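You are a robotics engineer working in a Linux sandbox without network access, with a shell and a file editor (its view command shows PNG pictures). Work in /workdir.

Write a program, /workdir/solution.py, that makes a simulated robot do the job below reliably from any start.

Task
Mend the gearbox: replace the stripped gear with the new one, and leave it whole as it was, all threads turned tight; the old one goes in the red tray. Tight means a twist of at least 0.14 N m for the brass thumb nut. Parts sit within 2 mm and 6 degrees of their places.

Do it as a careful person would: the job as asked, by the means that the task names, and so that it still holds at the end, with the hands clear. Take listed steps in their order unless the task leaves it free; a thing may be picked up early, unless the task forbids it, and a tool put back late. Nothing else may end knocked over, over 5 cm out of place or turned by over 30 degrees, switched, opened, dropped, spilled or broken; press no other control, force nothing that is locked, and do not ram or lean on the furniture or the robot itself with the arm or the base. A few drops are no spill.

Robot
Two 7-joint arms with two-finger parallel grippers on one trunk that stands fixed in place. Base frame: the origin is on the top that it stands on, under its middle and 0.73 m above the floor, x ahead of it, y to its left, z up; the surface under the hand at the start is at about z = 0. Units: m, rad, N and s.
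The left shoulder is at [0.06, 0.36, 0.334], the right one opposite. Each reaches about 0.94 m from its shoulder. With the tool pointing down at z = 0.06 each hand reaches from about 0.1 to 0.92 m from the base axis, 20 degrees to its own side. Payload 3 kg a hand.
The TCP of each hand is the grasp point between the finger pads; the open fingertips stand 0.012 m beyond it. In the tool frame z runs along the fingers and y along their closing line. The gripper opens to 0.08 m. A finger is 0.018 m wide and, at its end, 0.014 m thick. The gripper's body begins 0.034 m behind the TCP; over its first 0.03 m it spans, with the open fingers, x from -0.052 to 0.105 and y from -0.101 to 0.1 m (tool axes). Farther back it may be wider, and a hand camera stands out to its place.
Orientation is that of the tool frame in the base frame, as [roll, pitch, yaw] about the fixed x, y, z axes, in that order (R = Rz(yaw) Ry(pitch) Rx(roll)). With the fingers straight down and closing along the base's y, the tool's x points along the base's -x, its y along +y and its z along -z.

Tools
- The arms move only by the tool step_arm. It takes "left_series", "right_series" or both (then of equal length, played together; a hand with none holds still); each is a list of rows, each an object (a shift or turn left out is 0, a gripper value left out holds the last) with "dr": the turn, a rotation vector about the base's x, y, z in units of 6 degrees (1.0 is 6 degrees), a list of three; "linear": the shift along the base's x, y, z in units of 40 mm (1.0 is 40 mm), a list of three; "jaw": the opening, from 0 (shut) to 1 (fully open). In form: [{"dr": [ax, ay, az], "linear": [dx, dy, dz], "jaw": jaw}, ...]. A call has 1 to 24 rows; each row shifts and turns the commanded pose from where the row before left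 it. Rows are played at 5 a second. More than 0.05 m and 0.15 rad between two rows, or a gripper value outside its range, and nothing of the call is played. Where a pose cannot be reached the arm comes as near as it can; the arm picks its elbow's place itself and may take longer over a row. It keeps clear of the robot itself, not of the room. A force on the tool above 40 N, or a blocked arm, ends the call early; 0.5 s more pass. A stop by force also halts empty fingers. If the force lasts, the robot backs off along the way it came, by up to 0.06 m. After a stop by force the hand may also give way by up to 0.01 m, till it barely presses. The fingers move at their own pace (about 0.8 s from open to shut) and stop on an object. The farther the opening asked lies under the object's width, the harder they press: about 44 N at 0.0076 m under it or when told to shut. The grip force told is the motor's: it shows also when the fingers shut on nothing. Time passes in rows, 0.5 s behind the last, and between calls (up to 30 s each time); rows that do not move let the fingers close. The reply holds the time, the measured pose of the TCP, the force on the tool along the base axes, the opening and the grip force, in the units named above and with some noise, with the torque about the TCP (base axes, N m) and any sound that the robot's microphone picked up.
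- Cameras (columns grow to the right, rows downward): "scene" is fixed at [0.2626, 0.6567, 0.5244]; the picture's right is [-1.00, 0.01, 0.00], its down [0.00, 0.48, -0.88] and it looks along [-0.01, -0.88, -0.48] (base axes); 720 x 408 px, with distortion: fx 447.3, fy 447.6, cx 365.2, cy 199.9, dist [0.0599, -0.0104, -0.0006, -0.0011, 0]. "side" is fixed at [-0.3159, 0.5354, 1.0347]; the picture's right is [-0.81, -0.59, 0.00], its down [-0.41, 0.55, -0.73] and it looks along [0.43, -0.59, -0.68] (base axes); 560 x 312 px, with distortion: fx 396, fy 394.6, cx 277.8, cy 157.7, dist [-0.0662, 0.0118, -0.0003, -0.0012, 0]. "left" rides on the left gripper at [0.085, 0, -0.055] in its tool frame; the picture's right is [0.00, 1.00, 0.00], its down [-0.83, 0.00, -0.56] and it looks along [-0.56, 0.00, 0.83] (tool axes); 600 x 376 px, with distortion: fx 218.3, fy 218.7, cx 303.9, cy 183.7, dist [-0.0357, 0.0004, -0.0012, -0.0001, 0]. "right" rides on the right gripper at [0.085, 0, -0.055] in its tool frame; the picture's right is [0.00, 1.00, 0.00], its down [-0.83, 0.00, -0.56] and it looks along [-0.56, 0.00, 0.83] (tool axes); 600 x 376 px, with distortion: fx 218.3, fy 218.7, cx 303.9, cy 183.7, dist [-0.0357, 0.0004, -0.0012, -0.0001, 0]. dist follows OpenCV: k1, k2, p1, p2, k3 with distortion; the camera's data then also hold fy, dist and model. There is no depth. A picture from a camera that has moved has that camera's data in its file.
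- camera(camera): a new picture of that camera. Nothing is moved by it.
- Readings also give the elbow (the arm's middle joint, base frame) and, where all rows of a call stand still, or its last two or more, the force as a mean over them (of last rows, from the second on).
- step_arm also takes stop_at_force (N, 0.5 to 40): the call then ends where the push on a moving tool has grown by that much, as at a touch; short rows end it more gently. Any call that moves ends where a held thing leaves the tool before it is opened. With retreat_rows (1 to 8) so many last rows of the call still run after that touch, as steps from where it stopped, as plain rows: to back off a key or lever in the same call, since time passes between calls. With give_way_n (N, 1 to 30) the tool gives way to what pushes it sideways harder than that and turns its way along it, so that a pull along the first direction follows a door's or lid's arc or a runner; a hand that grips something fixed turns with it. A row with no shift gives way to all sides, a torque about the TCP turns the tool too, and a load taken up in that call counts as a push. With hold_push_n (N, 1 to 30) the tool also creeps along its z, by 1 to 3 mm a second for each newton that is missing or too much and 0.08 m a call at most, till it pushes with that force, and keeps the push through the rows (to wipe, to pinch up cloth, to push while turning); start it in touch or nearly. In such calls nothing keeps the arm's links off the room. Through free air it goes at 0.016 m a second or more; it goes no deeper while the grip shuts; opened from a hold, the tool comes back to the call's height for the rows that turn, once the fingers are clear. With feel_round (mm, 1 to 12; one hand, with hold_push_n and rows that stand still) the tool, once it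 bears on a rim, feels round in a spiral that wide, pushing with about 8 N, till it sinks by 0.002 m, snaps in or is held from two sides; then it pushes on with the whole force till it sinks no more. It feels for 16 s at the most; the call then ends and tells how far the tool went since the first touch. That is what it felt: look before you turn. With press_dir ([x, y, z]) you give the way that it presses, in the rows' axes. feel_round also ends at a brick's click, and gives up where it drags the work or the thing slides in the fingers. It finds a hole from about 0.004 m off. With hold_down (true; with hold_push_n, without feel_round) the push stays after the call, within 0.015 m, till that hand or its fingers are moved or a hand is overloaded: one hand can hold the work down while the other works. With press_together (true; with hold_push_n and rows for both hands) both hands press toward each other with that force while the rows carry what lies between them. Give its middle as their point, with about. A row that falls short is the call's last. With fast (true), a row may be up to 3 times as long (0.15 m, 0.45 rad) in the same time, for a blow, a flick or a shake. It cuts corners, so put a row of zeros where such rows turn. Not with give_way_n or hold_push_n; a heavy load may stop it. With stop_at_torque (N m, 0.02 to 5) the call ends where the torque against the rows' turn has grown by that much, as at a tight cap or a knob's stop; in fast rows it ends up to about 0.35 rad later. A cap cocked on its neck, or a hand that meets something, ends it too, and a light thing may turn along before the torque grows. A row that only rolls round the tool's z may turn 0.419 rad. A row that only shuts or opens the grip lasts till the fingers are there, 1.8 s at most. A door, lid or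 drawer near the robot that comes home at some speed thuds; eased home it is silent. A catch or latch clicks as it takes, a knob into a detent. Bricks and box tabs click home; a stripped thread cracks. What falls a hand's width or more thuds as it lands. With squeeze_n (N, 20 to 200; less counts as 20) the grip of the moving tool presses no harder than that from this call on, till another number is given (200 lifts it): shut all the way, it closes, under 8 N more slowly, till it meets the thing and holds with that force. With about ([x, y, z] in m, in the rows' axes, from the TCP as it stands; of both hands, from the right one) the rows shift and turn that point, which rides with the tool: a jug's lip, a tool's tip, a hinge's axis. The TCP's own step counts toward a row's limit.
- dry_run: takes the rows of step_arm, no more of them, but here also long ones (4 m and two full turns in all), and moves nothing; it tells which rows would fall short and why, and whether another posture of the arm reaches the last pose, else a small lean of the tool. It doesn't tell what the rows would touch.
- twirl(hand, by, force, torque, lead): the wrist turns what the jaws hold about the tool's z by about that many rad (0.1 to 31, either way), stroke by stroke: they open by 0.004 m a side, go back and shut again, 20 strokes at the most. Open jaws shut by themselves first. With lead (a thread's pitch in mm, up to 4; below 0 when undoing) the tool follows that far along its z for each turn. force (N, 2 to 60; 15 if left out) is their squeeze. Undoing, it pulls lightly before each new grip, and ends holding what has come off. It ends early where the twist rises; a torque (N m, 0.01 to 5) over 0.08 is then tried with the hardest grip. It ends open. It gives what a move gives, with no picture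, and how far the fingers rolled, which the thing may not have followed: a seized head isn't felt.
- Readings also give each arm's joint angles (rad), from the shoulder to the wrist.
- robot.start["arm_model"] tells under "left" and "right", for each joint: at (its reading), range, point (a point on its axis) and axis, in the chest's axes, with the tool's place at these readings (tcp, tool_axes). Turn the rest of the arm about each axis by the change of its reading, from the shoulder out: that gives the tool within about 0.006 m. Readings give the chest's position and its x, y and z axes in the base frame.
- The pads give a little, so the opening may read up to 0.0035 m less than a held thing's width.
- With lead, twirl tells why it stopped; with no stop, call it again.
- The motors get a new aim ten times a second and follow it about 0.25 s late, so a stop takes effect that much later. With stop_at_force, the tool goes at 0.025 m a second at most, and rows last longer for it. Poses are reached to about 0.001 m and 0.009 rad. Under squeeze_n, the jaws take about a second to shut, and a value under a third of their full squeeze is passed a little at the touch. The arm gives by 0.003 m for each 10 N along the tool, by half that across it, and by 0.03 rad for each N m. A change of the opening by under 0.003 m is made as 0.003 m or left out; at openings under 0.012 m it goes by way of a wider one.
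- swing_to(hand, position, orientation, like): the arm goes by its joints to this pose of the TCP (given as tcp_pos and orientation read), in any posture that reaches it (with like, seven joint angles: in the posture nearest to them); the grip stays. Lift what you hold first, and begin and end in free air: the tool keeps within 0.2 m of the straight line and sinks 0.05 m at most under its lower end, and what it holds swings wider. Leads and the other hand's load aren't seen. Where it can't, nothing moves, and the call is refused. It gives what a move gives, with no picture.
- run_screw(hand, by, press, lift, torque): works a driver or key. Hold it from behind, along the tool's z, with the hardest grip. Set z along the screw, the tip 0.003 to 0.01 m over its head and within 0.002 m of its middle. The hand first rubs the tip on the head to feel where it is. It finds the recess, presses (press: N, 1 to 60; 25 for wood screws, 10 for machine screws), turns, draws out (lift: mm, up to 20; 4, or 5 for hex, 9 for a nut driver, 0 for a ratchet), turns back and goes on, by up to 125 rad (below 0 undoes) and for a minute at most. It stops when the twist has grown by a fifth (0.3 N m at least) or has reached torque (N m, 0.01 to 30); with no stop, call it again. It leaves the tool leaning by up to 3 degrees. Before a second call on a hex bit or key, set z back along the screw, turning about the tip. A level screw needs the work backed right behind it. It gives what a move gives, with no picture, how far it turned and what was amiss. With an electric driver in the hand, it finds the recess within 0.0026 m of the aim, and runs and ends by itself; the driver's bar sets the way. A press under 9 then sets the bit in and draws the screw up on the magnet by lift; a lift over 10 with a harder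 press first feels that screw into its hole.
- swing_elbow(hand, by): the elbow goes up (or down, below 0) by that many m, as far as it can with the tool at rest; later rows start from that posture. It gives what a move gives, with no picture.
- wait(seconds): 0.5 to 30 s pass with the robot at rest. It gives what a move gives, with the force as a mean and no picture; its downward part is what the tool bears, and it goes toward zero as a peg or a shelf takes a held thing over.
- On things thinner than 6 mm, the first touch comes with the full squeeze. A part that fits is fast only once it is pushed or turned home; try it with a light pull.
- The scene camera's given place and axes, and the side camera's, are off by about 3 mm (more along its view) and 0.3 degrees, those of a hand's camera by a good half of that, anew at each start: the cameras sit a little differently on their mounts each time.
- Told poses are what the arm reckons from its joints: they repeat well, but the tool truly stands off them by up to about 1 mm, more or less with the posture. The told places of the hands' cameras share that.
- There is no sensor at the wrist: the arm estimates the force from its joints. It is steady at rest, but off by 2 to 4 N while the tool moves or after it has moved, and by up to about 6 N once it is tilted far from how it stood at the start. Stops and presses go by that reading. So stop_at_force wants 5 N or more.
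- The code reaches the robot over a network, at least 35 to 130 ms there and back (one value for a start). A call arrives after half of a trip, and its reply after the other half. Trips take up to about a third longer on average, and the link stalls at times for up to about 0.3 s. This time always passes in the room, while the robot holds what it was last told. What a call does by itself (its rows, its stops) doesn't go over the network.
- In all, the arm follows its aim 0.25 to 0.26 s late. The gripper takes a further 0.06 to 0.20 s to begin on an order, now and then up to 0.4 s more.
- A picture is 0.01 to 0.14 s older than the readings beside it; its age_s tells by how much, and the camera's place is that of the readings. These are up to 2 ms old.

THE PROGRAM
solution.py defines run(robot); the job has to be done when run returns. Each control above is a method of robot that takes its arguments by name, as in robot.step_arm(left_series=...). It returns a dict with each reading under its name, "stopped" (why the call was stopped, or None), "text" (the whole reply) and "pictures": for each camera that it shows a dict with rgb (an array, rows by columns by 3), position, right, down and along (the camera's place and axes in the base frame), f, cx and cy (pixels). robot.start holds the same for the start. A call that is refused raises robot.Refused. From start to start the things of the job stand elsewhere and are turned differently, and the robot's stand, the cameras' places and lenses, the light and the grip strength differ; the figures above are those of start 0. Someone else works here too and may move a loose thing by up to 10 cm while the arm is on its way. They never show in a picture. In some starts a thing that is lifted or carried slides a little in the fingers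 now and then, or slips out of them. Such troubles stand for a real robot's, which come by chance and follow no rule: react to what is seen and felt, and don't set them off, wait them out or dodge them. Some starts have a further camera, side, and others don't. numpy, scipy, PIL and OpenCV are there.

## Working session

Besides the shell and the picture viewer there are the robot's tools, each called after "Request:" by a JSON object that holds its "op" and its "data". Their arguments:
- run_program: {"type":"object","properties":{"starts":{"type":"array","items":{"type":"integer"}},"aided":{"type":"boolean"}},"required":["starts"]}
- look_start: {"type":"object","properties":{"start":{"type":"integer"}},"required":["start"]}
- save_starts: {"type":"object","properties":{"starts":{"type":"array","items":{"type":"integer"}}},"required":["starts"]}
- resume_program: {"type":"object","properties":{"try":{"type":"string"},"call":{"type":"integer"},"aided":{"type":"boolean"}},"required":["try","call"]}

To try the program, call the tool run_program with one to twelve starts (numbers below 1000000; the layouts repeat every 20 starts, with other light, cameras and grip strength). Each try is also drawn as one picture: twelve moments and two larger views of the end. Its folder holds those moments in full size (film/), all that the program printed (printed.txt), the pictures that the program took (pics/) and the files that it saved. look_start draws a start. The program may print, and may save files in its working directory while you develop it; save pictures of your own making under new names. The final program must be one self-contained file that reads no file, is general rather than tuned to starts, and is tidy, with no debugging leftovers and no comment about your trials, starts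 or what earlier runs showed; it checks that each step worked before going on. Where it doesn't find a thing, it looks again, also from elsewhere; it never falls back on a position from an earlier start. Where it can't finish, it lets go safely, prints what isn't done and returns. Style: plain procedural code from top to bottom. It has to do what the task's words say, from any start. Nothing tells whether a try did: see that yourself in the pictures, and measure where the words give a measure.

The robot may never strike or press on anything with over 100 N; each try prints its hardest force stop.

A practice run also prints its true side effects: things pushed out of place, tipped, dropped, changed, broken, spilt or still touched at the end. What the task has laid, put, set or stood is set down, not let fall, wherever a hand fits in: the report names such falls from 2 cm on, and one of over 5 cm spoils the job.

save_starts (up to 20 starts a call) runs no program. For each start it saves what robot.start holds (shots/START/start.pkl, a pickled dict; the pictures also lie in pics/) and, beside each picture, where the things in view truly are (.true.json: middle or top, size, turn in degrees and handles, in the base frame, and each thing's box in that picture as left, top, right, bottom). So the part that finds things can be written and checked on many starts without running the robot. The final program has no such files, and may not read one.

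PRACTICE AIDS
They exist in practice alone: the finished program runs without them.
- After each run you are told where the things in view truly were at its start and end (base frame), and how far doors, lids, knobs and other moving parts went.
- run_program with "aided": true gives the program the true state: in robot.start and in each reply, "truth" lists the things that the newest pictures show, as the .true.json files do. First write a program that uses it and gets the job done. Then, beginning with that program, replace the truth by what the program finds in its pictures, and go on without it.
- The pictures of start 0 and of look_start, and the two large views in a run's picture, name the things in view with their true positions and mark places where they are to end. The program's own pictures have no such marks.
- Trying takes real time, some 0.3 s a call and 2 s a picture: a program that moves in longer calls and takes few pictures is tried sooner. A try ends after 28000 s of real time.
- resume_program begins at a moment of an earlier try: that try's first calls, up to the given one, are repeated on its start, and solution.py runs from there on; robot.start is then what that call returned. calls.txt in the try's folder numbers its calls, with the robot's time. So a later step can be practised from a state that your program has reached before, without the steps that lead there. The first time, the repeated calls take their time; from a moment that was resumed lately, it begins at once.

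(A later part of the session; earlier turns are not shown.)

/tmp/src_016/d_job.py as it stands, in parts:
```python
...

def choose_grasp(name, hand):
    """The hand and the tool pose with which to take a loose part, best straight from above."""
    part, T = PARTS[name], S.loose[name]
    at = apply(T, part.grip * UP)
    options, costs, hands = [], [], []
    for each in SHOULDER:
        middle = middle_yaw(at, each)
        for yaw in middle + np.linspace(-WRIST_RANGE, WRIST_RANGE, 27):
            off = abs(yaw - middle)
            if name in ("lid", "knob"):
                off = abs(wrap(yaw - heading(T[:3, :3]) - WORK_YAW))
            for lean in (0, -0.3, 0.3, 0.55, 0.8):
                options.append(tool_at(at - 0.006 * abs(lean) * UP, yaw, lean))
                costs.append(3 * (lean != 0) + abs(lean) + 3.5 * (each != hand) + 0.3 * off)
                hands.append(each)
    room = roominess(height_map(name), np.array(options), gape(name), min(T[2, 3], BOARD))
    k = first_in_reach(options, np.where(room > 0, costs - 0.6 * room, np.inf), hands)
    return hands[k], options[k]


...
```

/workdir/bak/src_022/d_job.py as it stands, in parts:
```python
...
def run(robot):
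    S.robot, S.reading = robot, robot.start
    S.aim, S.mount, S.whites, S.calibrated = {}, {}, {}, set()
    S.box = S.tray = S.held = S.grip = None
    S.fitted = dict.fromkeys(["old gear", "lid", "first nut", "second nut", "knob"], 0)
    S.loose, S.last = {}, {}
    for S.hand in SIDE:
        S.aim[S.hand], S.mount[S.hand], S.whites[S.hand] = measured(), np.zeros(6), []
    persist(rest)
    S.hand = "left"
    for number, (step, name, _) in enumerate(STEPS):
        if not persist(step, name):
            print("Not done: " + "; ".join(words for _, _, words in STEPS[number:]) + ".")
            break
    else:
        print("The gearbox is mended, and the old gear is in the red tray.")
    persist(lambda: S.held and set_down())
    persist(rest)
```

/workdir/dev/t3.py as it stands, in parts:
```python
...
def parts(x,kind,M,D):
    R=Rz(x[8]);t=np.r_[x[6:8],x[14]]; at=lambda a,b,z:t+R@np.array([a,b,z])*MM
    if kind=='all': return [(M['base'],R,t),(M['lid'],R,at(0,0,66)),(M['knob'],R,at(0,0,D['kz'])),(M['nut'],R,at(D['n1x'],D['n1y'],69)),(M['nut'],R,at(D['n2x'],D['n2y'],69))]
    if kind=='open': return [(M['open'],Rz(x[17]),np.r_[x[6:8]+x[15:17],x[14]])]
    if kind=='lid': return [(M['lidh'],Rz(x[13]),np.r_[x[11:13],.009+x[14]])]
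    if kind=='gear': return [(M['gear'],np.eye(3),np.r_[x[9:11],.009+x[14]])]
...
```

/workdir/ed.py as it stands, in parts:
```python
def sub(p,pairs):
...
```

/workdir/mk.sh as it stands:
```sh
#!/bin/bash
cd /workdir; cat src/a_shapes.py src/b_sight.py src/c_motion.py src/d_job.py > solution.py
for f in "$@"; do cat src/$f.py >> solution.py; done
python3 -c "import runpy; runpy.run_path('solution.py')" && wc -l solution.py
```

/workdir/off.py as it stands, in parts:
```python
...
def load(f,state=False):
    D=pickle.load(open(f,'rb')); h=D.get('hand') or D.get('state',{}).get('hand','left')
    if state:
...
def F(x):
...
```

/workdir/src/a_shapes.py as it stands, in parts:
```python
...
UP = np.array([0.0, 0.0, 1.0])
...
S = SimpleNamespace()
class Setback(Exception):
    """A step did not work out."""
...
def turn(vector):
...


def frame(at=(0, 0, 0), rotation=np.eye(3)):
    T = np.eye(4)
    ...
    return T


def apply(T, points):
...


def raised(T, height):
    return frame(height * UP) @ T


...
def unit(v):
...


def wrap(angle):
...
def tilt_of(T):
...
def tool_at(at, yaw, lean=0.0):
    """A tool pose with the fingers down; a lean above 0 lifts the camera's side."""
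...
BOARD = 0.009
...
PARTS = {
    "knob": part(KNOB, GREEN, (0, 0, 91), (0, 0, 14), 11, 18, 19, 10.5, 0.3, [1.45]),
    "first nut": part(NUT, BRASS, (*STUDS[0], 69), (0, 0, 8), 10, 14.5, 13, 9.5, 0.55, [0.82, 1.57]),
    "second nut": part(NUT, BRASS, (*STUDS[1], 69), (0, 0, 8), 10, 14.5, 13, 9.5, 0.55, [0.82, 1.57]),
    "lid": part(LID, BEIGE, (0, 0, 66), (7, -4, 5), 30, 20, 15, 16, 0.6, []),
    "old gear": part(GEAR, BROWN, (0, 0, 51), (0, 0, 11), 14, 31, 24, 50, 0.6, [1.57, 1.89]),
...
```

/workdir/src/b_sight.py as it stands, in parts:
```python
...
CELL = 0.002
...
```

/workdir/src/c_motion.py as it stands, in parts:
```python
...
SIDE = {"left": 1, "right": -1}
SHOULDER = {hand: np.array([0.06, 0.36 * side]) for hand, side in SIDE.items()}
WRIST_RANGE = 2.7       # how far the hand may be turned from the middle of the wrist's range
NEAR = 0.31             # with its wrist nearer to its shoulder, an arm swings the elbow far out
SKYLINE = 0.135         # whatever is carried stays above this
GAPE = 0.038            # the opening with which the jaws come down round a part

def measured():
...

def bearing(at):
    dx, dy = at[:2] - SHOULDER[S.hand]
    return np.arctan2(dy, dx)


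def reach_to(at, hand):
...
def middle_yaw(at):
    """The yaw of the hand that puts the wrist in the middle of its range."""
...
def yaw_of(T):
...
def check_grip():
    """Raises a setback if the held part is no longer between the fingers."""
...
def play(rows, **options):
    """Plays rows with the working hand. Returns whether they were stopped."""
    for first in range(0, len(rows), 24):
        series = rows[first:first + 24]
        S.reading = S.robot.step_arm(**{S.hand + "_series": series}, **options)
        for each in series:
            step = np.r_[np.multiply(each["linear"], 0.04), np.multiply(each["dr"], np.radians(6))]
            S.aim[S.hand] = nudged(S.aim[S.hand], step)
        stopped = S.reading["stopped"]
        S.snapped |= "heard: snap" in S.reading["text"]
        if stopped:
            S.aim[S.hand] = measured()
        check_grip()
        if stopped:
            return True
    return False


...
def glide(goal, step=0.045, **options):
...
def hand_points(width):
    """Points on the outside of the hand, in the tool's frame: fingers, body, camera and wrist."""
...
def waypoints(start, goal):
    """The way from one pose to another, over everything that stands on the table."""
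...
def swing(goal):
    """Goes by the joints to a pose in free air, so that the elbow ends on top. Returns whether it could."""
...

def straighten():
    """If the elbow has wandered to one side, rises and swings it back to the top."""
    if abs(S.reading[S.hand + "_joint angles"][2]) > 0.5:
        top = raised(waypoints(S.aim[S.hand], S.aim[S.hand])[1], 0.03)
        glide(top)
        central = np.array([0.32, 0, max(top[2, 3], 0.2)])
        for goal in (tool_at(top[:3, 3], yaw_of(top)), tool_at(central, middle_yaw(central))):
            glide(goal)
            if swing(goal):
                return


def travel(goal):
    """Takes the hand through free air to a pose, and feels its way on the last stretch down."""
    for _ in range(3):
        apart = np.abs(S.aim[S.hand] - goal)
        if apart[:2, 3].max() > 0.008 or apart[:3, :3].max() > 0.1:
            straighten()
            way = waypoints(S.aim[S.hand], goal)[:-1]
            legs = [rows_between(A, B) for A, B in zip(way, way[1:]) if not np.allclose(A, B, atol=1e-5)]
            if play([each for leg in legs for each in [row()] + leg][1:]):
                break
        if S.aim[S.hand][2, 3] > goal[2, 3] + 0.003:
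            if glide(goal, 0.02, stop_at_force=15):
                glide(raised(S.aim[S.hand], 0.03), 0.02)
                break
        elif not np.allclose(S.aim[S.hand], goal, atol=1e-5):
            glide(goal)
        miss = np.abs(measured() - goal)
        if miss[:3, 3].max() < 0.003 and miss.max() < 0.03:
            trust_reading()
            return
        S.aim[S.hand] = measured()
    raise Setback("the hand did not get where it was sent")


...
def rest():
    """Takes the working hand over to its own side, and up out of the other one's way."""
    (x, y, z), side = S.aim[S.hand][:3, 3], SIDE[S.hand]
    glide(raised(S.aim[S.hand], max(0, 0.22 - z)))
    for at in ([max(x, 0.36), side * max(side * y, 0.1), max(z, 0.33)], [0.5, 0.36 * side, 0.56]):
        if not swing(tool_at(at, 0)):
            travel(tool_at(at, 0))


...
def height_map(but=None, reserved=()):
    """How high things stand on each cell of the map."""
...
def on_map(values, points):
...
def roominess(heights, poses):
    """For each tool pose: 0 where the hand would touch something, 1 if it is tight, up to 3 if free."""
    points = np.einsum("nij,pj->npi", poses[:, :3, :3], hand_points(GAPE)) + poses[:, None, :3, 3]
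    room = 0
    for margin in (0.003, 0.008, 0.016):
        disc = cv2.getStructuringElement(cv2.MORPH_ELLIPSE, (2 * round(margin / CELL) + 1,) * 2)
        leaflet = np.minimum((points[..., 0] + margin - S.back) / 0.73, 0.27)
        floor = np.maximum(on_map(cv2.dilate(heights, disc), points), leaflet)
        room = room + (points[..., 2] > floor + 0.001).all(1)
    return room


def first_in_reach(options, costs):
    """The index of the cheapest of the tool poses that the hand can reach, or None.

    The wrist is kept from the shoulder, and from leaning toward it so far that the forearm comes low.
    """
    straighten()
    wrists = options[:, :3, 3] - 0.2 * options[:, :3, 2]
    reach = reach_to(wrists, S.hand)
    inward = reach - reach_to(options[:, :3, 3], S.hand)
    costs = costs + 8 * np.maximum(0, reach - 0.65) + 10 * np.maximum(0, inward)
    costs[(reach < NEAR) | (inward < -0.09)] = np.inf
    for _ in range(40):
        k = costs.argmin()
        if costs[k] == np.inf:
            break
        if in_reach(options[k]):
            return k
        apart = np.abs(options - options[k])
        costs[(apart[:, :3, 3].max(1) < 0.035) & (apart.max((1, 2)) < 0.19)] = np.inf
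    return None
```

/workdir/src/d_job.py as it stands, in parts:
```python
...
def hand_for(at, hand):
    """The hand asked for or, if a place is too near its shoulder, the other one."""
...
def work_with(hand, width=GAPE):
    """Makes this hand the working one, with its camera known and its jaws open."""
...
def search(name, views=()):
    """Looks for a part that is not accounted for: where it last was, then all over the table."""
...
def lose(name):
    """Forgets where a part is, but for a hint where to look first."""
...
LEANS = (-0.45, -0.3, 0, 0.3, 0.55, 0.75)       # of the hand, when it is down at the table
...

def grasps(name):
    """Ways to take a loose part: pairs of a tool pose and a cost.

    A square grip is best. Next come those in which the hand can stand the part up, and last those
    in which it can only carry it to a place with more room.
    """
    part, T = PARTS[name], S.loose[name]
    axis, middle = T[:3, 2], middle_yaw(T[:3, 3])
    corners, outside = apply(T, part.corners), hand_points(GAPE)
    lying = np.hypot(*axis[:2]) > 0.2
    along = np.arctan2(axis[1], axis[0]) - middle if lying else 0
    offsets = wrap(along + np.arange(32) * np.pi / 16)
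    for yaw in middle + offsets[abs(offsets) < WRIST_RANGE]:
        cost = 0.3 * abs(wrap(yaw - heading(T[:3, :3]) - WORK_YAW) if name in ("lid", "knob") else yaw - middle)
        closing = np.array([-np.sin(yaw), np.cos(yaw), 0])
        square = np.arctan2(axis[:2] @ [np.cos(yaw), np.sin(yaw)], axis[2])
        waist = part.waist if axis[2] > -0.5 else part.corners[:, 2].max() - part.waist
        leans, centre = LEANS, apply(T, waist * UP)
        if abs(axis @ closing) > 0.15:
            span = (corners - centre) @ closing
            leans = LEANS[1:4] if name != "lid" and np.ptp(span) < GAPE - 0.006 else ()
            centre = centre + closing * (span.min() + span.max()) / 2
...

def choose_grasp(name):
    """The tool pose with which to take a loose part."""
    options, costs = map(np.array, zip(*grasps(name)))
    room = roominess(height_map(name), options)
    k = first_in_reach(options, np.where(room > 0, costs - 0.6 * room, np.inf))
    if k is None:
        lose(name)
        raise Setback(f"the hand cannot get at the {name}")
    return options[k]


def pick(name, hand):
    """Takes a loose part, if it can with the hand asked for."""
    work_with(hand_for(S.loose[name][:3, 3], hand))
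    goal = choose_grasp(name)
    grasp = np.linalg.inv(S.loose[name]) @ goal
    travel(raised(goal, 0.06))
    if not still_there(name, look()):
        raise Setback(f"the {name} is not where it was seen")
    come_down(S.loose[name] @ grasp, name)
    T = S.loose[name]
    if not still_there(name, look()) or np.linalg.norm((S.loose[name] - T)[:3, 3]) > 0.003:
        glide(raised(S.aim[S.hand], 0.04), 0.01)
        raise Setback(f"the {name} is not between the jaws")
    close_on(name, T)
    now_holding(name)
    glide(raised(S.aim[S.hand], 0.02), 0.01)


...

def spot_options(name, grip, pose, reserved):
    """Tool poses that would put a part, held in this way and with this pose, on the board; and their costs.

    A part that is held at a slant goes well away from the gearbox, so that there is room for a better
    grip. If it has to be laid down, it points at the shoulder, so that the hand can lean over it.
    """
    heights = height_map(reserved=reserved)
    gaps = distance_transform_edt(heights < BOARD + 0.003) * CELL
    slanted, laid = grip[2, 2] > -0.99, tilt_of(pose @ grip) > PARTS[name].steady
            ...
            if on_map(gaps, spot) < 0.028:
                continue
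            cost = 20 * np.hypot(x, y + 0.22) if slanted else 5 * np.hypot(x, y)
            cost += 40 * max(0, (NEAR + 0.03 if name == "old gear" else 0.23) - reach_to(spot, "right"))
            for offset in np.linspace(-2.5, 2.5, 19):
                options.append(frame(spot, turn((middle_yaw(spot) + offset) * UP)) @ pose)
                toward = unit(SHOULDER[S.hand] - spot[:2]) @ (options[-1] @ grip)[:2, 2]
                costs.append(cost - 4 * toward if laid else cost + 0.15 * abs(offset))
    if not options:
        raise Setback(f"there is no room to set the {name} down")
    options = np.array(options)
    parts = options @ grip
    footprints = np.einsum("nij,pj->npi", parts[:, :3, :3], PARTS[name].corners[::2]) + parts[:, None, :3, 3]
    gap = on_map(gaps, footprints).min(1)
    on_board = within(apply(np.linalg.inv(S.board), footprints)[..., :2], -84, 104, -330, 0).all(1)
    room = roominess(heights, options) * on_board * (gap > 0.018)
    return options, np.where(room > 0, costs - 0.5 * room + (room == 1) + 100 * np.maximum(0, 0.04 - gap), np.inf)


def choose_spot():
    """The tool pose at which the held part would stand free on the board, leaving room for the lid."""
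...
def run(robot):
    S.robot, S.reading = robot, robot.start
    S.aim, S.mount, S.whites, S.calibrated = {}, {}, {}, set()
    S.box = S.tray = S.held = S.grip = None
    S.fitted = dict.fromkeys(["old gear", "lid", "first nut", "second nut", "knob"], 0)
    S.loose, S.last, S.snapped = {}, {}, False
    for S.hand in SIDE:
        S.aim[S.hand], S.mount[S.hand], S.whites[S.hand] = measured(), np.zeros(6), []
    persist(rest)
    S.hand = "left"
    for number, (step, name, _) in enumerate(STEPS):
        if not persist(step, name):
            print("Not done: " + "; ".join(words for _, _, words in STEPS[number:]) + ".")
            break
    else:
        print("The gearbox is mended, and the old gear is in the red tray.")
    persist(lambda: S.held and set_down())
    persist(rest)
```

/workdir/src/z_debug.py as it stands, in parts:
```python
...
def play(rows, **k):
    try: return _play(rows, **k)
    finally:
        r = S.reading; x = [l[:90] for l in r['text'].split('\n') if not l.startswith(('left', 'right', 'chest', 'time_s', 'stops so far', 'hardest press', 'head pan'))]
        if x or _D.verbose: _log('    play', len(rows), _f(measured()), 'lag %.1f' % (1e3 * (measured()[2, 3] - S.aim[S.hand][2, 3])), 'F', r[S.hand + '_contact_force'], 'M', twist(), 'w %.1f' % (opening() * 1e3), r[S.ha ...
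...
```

```bash
cd /workdir && cat ed.py && python3 - <<'E'
exec(open('/workdir/ed.py').read())
sub('c_motion',[
('''def bearing(at):
    dx, dy = at[:2] - SHOULDER[S.hand]
    return np.arctan2(dy, dx)
''','''def bearing(at):
    away = at[..., :2] - SHOULDER[S.hand]
    return np.arctan2(away[..., 1], away[..., 0])
'''),
('''    """Plays rows with the working hand. Returns whether they were stopped."""''',
 '''    """Plays rows with the working hand. Returns whether a touch stopped them."""'''),
('''        stopped = S.reading["stopped"]
        S.snapped |= "heard: snap" in S.reading["text"]
        if stopped:
            S.aim[S.hand] = measured()
        check_grip()
        if stopped:
''','''        stopped, S.cramped = S.reading["stopped"], "out of reach" in S.reading["text"]
        S.snapped |= "heard: snap" in S.reading["text"]
        if stopped or S.cramped:
            S.aim[S.hand] = measured()
        check_grip()
        if S.cramped:
            raise Setback("the arm cannot follow")
        if stopped:
'''),
(('def straighten():','def travel(goal):'),'''def climb():
    """Rises well above all that stands on the table; a cramped arm slants toward the middle as it does."""
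    top = raised(waypoints(S.aim[S.hand], S.aim[S.hand])[1], 0.03)
    top[:2, 3] += 0.02 * S.cramped * unit(CENTRE - top[:2, 3])
    if glide(top):
        raise Setback("the hand met something on its way up")
    return top


def straighten():
    """If the arm is cramped or its elbow has wandered to one side, swings the elbow back to the top."""
    if S.cramped or abs(S.reading[S.hand + "_joint angles"][2]) > 0.5:
        top = climb()
        central = np.r_[CENTRE, max(top[2, 3], 0.2)]
        for goal in (tool_at(top[:3, 3], yaw_of(top)), tool_at(central, middle_yaw(central))):
            if glide(goal) or swing(goal):
                return


'''),
('''GAPE = 0.038 ''','''CENTRE = np.array([0.32, 0.0])      # a place that both arms reach at ease
GAPE = 0.038 '''),
('''    (x, y, z), side = S.aim[S.hand][:3, 3], SIDE[S.hand]
    glide(raised(S.aim[S.hand], max(0, 0.22 - z)))
''','''    (x, y, z), side = climb()[:3, 3], SIDE[S.hand]
    glide(raised(S.aim[S.hand], max(0, 0.22 - z)))
'''),
('''    return room


def first_in_reach''','''    return room * np.all([reach_to(points, hand) > PEDESTAL for hand in SIDE], (0, 2))


def strain(poses):
    """What each of the tool poses costs the arm.

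    The wrist is kept within its range, from the shoulder, and from leaning toward the shoulder so far
    that the forearm comes low.
    """
    at = poses[:, :3, 3]
    reach = reach_to(at - 0.2 * poses[:, :3, 2], S.hand)
    inward = reach - reach_to(at, S.hand)
    turned = abs(wrap(np.arctan2(-poses[:, 0, 1], poses[:, 1, 1]) - middle_yaw(at)))
    return np.where((reach < NEAR) | (inward < -0.09) | (turned > WRIST_RANGE), np.inf,
                    8 * np.maximum(0, reach - 0.65) + 10 * np.maximum(0, inward))


def first_in_reach'''),
(('''    """The index of the cheapest of the tool poses''','''    for _ in range(40):'''),'''    """The index of the cheapest of the tool poses that the hand can reach, or None."""
    straighten()
    costs = costs + strain(options)
'''),
('''SKYLINE = 0.135 ''','''PEDESTAL = 0.095        # how far a hand keeps from the axis on which an arm stands
SKYLINE = 0.135 '''),
])
sub('d_job',[
('def grasps(name):','def grasps(name):'),
('''    offsets = wrap(along + np.arange(32) * np.pi / 16)
    for yaw in middle + offsets[abs(offsets) < WRIST_RANGE]:
''','''    for yaw in middle + wrap(along + np.arange(32) * np.pi / 16):
'''),
(('def choose_grasp(name):','    grasp = np.linalg.inv(S.loose[name]) @ goal'),'''def choose_grasp(name, hand):
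    """The tool pose with which to take a loose part; by the hand asked for if it can, else the other."""
    first = hand_for(S.loose[name][:3, 3], hand)
    for hand in sorted(SIDE, key=lambda each: each != first):
        work_with(hand)
        options, costs = map(np.array, zip(*grasps(name)))
        room = roominess(height_map(name), options)
        k = first_in_reach(options, np.where(room > 0, costs - 0.6 * room, np.inf))
        if k is not None:
            return options[k]
    lose(name)
    raise Setback(f"neither hand can get at the {name}")


def pick(name, hand):
    """Takes a loose part."""
    goal = choose_grasp(name, hand)
'''),
(('def spot_options(name','    if not options:'),'''def regrip_costs(name, places, heights):
    """For a part laid down at each of the places: what it then costs to take it so as to stand it up."""
    part, T, costs = PARTS[name], places[0], []
    at, head = np.r_[apply(T, part.waist * UP)[:2], BOARD + part.size + 0.008], np.arctan2(T[1, 2], T[0, 2])
    for yaw, lean in ((head + np.pi, LEANS[0]), (head, LEANS[-1])):
        poses = places @ np.linalg.inv(T) @ tool_at(at, yaw, lean)
        costs.append(np.where(roominess(heights, poses) > 1, strain(poses), np.inf))
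    return np.minimum(3 * np.min(costs, 0), 10)


def spot_options(name, grip, pose, reserved):
    """Tool poses that would put a part, held with this grip and pose, on the board; and their costs.

    A part that is held at a slant goes well away from the gearbox, to leave room for a better grip.
    """
    heights = height_map(reserved=reserved)
    gaps = distance_transform_edt(heights < BOARD + 0.003) * CELL
    options, costs = [], []
    for x in np.arange(-0.065, 0.09, 0.015):
        for y in np.arange(-0.315, -0.09, 0.015):
            spot = apply(S.board, [x, y, BOARD])
            if on_map(gaps, spot) < 0.028:
                continue
            cost = 20 * np.hypot(x, y + 0.22) if grip[2, 2] > -0.99 else 5 * np.hypot(x, y)
            cost += 40 * max(0, (NEAR + 0.03 if name == "old gear" else 0.23) - reach_to(spot, "right"))
            for offset in np.linspace(-2.5, 2.5, 19):
                options.append(frame(spot, turn((middle_yaw(spot) + offset) * UP)) @ pose)
                costs.append(cost + 0.15 * abs(offset))
'''),
('''    parts = options @ grip
    footprints = np.einsum("nij,pj->npi", parts[:, :3, :3], PARTS[name].corners[::2]) + parts[:, None, :3, 3]
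''','''    places = options @ grip
    if tilt_of(places[0]) > PARTS[name].steady:
        costs = costs + regrip_costs(name, places, heights)
    footprints = apply_each(places, PARTS[name].corners[::2])
'''),
('''    return options, np.where(room > 0, costs - 0.5 * room + (room == 1) + 100 * np.maximum(0, 0.04 - gap), np.inf)
''','''    costs = costs - 0.5 * room + (room == 1) + 100 * np.maximum(0, 0.04 - gap)
    return options, np.where(room > 0, costs, np.inf)
'''),
('''    S.loose, S.last, S.snapped = {}, {}, False
''','''    S.loose, S.last = {}, {}
    S.snapped = S.cramped = False
'''),
])
sub('c_motion',[('''    points = np.einsum("nij,pj->npi", poses[:, :3, :3], hand_points(GAPE)) + poses[:, None, :3, 3]
    room = 0
''','''    points, room = apply_each(poses, hand_points(GAPE)), 0
''')])
sub('a_shapes',[('''def raised(T, height):''','''def apply_each(frames, points):
    return np.einsum("nij,pj->npi", frames[:, :3, :3], points) + frames[:, None, :3, 3]


def raised(T, height):''')])
sub('z_debug',[("""if not l.startswith(('left', 'right', 'chest',""","""if not l.startswith(('left_', 'right_', 'left joints', 'right joints', 'chest',"""),("x = [l[:90] for l in r","x = [l[:130] for l in r")])
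E
./mk.sh z_debug; sed -n '/^def choose_grasp/,/^def held_squarely/p' src/d_job.py
```

```text
def sub(p,pairs):
    p='/workdir/src/'+p+'.py'; s=open(p).read()
    for a,b in pairs:
        if isinstance(a,tuple):
            assert s.count(a[0])==1,(p,a,s.count(a[0]))
            i=s.index(a[0]); j=s.index(a[1],i+1) if a[1] else len(s); s=s[:i]+b+s[j:]
        else:
            assert s.count(a)==1,(p,a,s.count(a)); s=s.replace(a,b)
    open(p,'w').write(s)
1679 solution.py
def choose_grasp(name, hand):
    """The tool pose with which to take a loose part; by the hand asked for if it can, else the other."""
    first = hand_for(S.loose[name][:3, 3], hand)
    for hand in sorted(SIDE, key=lambda each: each != first):
        work_with(hand)
        options, costs = map(np.array, zip(*grasps(name)))
        room = roominess(height_map(name), options)
        k = first_in_reach(options, np.where(room > 0, costs - 0.6 * room, np.inf))
        if k is not None:
            return options[k]
    lose(name)
    raise Setback(f"neither hand can get at the {name}")


def pick(name, hand):
    """Takes a loose part."""
    goal = choose_grasp(name, hand)
    grasp = np.linalg.inv(S.loose[name]) @ goal
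    travel(raised(goal, 0.06))
    if not still_there(name, look()):
        raise Setback(f"the {name} is not where it was seen")
    come_down(S.loose[name] @ grasp, name)
    T = S.loose[name]
    if not still_there(name, look()) or np.linalg.norm((S.loose[name] - T)[:3, 3]) > 0.003:
        glide(raised(S.aim[S.hand], 0.04), 0.01)
        raise Setback(f"the {name} is not between the jaws")
    close_on(name, T)
    now_holding(name)
    glide(raised(S.aim[S.hand], 0.02), 0.01)


def held_squarely(view, leeway=0.0025):
```

```bash
cd /workdir && cat > /tmp/g1.py <<'E'
exec(open('/workdir/off.py').read())
straighten=lambda:None; in_reach=lambda g:True
def work_with(h,w=0): S.hand=h
v=load('/workdir/runs/031_start1/v012.pkl',True); S.cramped=False
print({k:F(T) for k,T in S.loose.items()})
def show(g):
    p=apply(g,hand_points(GAPE)); lean=np.arcsin(g[2,0])
    print(S.hand,np.round(g[:3,3]*1e3),'yaw %.2f lean %.2f ped %.3f'%(yaw_of(g),lean,reach_to(p,'right').min()))
show(choose_grasp('new gear','left'))
# lying knob cases
for n in (49,54,59,64,94,99):
    v=load('/workdir/runs/031_start1/v%03d.pkl'%n,True); t=time.time()
    g=choose_spot(); T=g@S.grip; print(n,'spot',end=' '); show(g); print('     ',F(T),'axis %.2f'%np.arctan2(T[1,2],T[0,2]),'%.1fs'%(time.time()-t))
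    S.loose[S.held]=T; name,S.held=S.held,None
    g2=choose_grasp(name,'left'); print('   regrip',end=' '); show(g2)
    S.grip=np.linalg.inv(g2)@T; S.held=name; del S.loose[name]
    g3=choose_spot(); print('   stand',end=' '); show(g3); print('     ',F(g3@S.grip))
E
python3 /tmp/g1.py
```

```text
{'new gear': '<151.9 -224.5 0.1 y0.017 t0.000>', 'knob': '<338.0 -172.3 9.1 y0.837 t0.000>'}
left [ 152. -225.   31.] yaw -2.20 lean 0.00 ped 0.099
49 spot left [ 321. -367.   26.] yaw -0.05 lean 0.30 ped 0.168
      <338.3 -367.7 17.8 y3.083 t1.479> axis 3.09 1.8s
   regrip left [ 316. -366.   27.] yaw -3.20 lean 0.75 ped 0.113
   stand left [ 336. -293.   35.] yaw 0.27 lean -0.50 ped 0.147
      <338.2 -292.7 10.8 y0.265 t0.229>
54 spot left [ 320. -367.   24.] yaw -0.05 lean 0.05 ped 0.155
      <338.3 -367.7 17.8 y-3.014 t1.481> axis 3.10 1.8s
   regrip left [ 316. -367.   27.] yaw -3.18 lean 0.75 ped 0.113
   stand left [ 337. -293.   35.] yaw 0.27 lean -0.50 ped 0.147
      <338.2 -292.7 10.9 y0.440 t0.231>
59 spot left [ 264. -370.   26.] yaw -1.52 lean -0.30 ped 0.100
      <263.3 -352.8 18.0 y-1.355 t1.489> axis -1.53 1.7s
   regrip left [ 264. -375.   27.] yaw -1.53 lean 0.75 ped 0.102
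   stand left [ 337. -293.   35.] yaw 0.27 lean -0.50 ped 0.147
      <338.2 -292.7 10.9 y0.440 t0.239>
64 spot left [ 264. -370.   26.] yaw -1.52 lean -0.30 ped 0.100
      <263.3 -352.8 17.9 y-1.359 t1.484> axis -1.53 2.1s
   regrip left [ 264. -375.   27.] yaw -1.53 lean 0.75 ped 0.102
   stand left [ 337. -293.   35.] yaw 0.27 lean -0.50 ped 0.147
      <338.2 -292.7 10.9 y0.437 t0.234>
94 spot left [ 338. -179.   27.] yaw -3.56 lean 0.55 ped 0.201
      <323.1 -172.7 17.8 y-0.590 t1.481> axis -0.42 1.8s
   regrip left [ 338. -179.   27.] yaw -3.56 lean 0.55 ped 0.200
   stand left [ 338. -179.   27.] yaw -3.56 lean 0.55 ped 0.200
      <323.1 -172.7 17.8 y-0.592 t1.481>
99 spot left [ 264. -370.   27.] yaw -1.52 lean -0.25 ped 0.100
      <263.3 -352.8 18.4 y-1.693 t1.508> axis -1.52 1.8s
   regrip left [ 264. -375.   27.] yaw -1.52 lean 0.75 ped 0.102
   stand left [ 337. -293.   35.] yaw 0.27 lean -0.50 ped 0.148
      <338.2 -292.7 11.1 y0.101 t0.258>
```

```bash
cd /workdir && python3 - <<'E'
exec(open('/workdir/ed.py').read())
sub('c_motion',[('''    return np.where((reach < NEAR) | (inward < -0.09) | (turned > WRIST_RANGE), np.inf,
                    8 * np.maximum(0, reach - 0.65) + 10 * np.maximum(0, inward))
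''','''    return np.where((reach < NEAR) | (reach > FAR) | (inward < -0.09) | (turned > WRIST_RANGE), np.inf,
                    8 * np.maximum(0, reach - 0.65) + 10 * np.maximum(0, inward))
'''),
('''PEDESTAL = 0.095 ''','''FAR = 0.81              # with its wrist farther from its shoulder, an arm is stretched
PEDESTAL = 0.095 '''),])
sub('d_job',[('''    return np.minimum(3 * np.min(costs, 0), 10)''','''    return np.minimum(5 * np.min(costs, 0), 10)'''),
('''    heights = height_map(reserved=reserved)
    gaps =''','''    laid = tilt_of(pose @ grip) > PARTS[name].steady
    heights = height_map(reserved=[] if laid else reserved)
    gaps ='''),
('''    if tilt_of(places[0]) > PARTS[name].steady:
''','''    if laid:
''')])
E
python3 /tmp/g1.py; grep -h "in_reach.*True" runs/0[23]*/printed.txt | python3 -c "
import sys,re,numpy as np
r=[]
for l in sys.stdin:
    m=re.search(r'<([-\d.]+) ([-\d.]+) ([-\d.]+) y([-\d.]+) t([\d.]+)v',l); x,y,z,a,t=map(float,m.groups())
    if t<0.01 and y<-250: r.append(np.hypot(x-60,y-360))
print(np.sort(r)[-6:])"
```

```text
{'new gear': '<151.9 -224.5 0.1 y0.017 t0.000>', 'knob': '<338.0 -172.3 9.1 y0.837 t0.000>'}
left [ 152. -225.   31.] yaw -2.20 lean 0.00 ped 0.099
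49 spot left [ 263. -224.   26.] yaw -2.60 lean 0.30 ped 0.141
      <248.2 -232.8 17.8 y0.525 t1.479> axis 0.53 2.9s
   regrip left [ 267. -222.   27.] yaw 0.53 lean 0.75 ped 0.192
   stand left [ 336. -293.   35.] yaw 0.27 lean -0.50 ped 0.147
      <338.2 -292.7 10.8 y0.265 t0.229>
54 spot left [ 264. -223.   24.] yaw -2.60 lean 0.05 ped 0.173
      <248.2 -232.8 17.8 y0.711 t1.481> axis 0.54 2.6s
   regrip left [ 267. -221.   27.] yaw 0.54 lean 0.75 ped 0.192
   stand left [ 337. -293.   35.] yaw 0.27 lean -0.50 ped 0.147
      <338.2 -292.7 10.9 y0.440 t0.231>
59 spot left [ 264. -240.   26.] yaw 0.44 lean -0.30 ped 0.107
      <248.2 -247.8 18.0 y0.612 t1.489> axis 0.44 2.7s
   regrip left [ 268. -238.   27.] yaw 0.44 lean 0.75 ped 0.183
   stand left [ 337. -293.   35.] yaw 0.27 lean -0.50 ped 0.147
      <338.2 -292.7 10.9 y0.440 t0.239>
64 spot left [ 264. -240.   26.] yaw 0.44 lean -0.30 ped 0.107
      <248.2 -247.8 17.9 y0.608 t1.484> axis 0.44 2.7s
   regrip left [ 268. -238.   27.] yaw 0.44 lean 0.75 ped 0.183
   stand left [ 337. -293.   35.] yaw 0.27 lean -0.50 ped 0.147
      <338.2 -292.7 10.9 y0.437 t0.234>
94 spot left [ 262. -224.   27.] yaw -2.60 lean 0.55 ped 0.115
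      <248.2 -232.8 17.8 y0.370 t1.481> axis 0.54 3.2s
   regrip left [ 267. -221.   27.] yaw 0.54 lean 0.75 ped 0.192
   stand left [ 337. -367.   35.] yaw -0.32 lean -0.50 ped 0.132
      <338.3 -367.7 10.9 y-0.494 t0.231>
99 spot left [ 264. -240.   27.] yaw 0.44 lean -0.25 ped 0.110
      <248.2 -247.8 18.4 y0.274 t1.508> axis 0.44 2.5s
   regrip left [ 268. -238.   27.] yaw 0.44 lean 0.75 ped 0.183
   stand left [ 337. -293.   35.] yaw 0.27 lean -0.50 ped 0.148
      <338.2 -292.7 11.1 y0.101 t0.258>
[783.88043093 784.31517262 784.31517262 784.69717089 795.22437085
 795.22437085]
```

```bash
cd /workdir && ./mk.sh z_debug
```

```text
1681 solution.py
```

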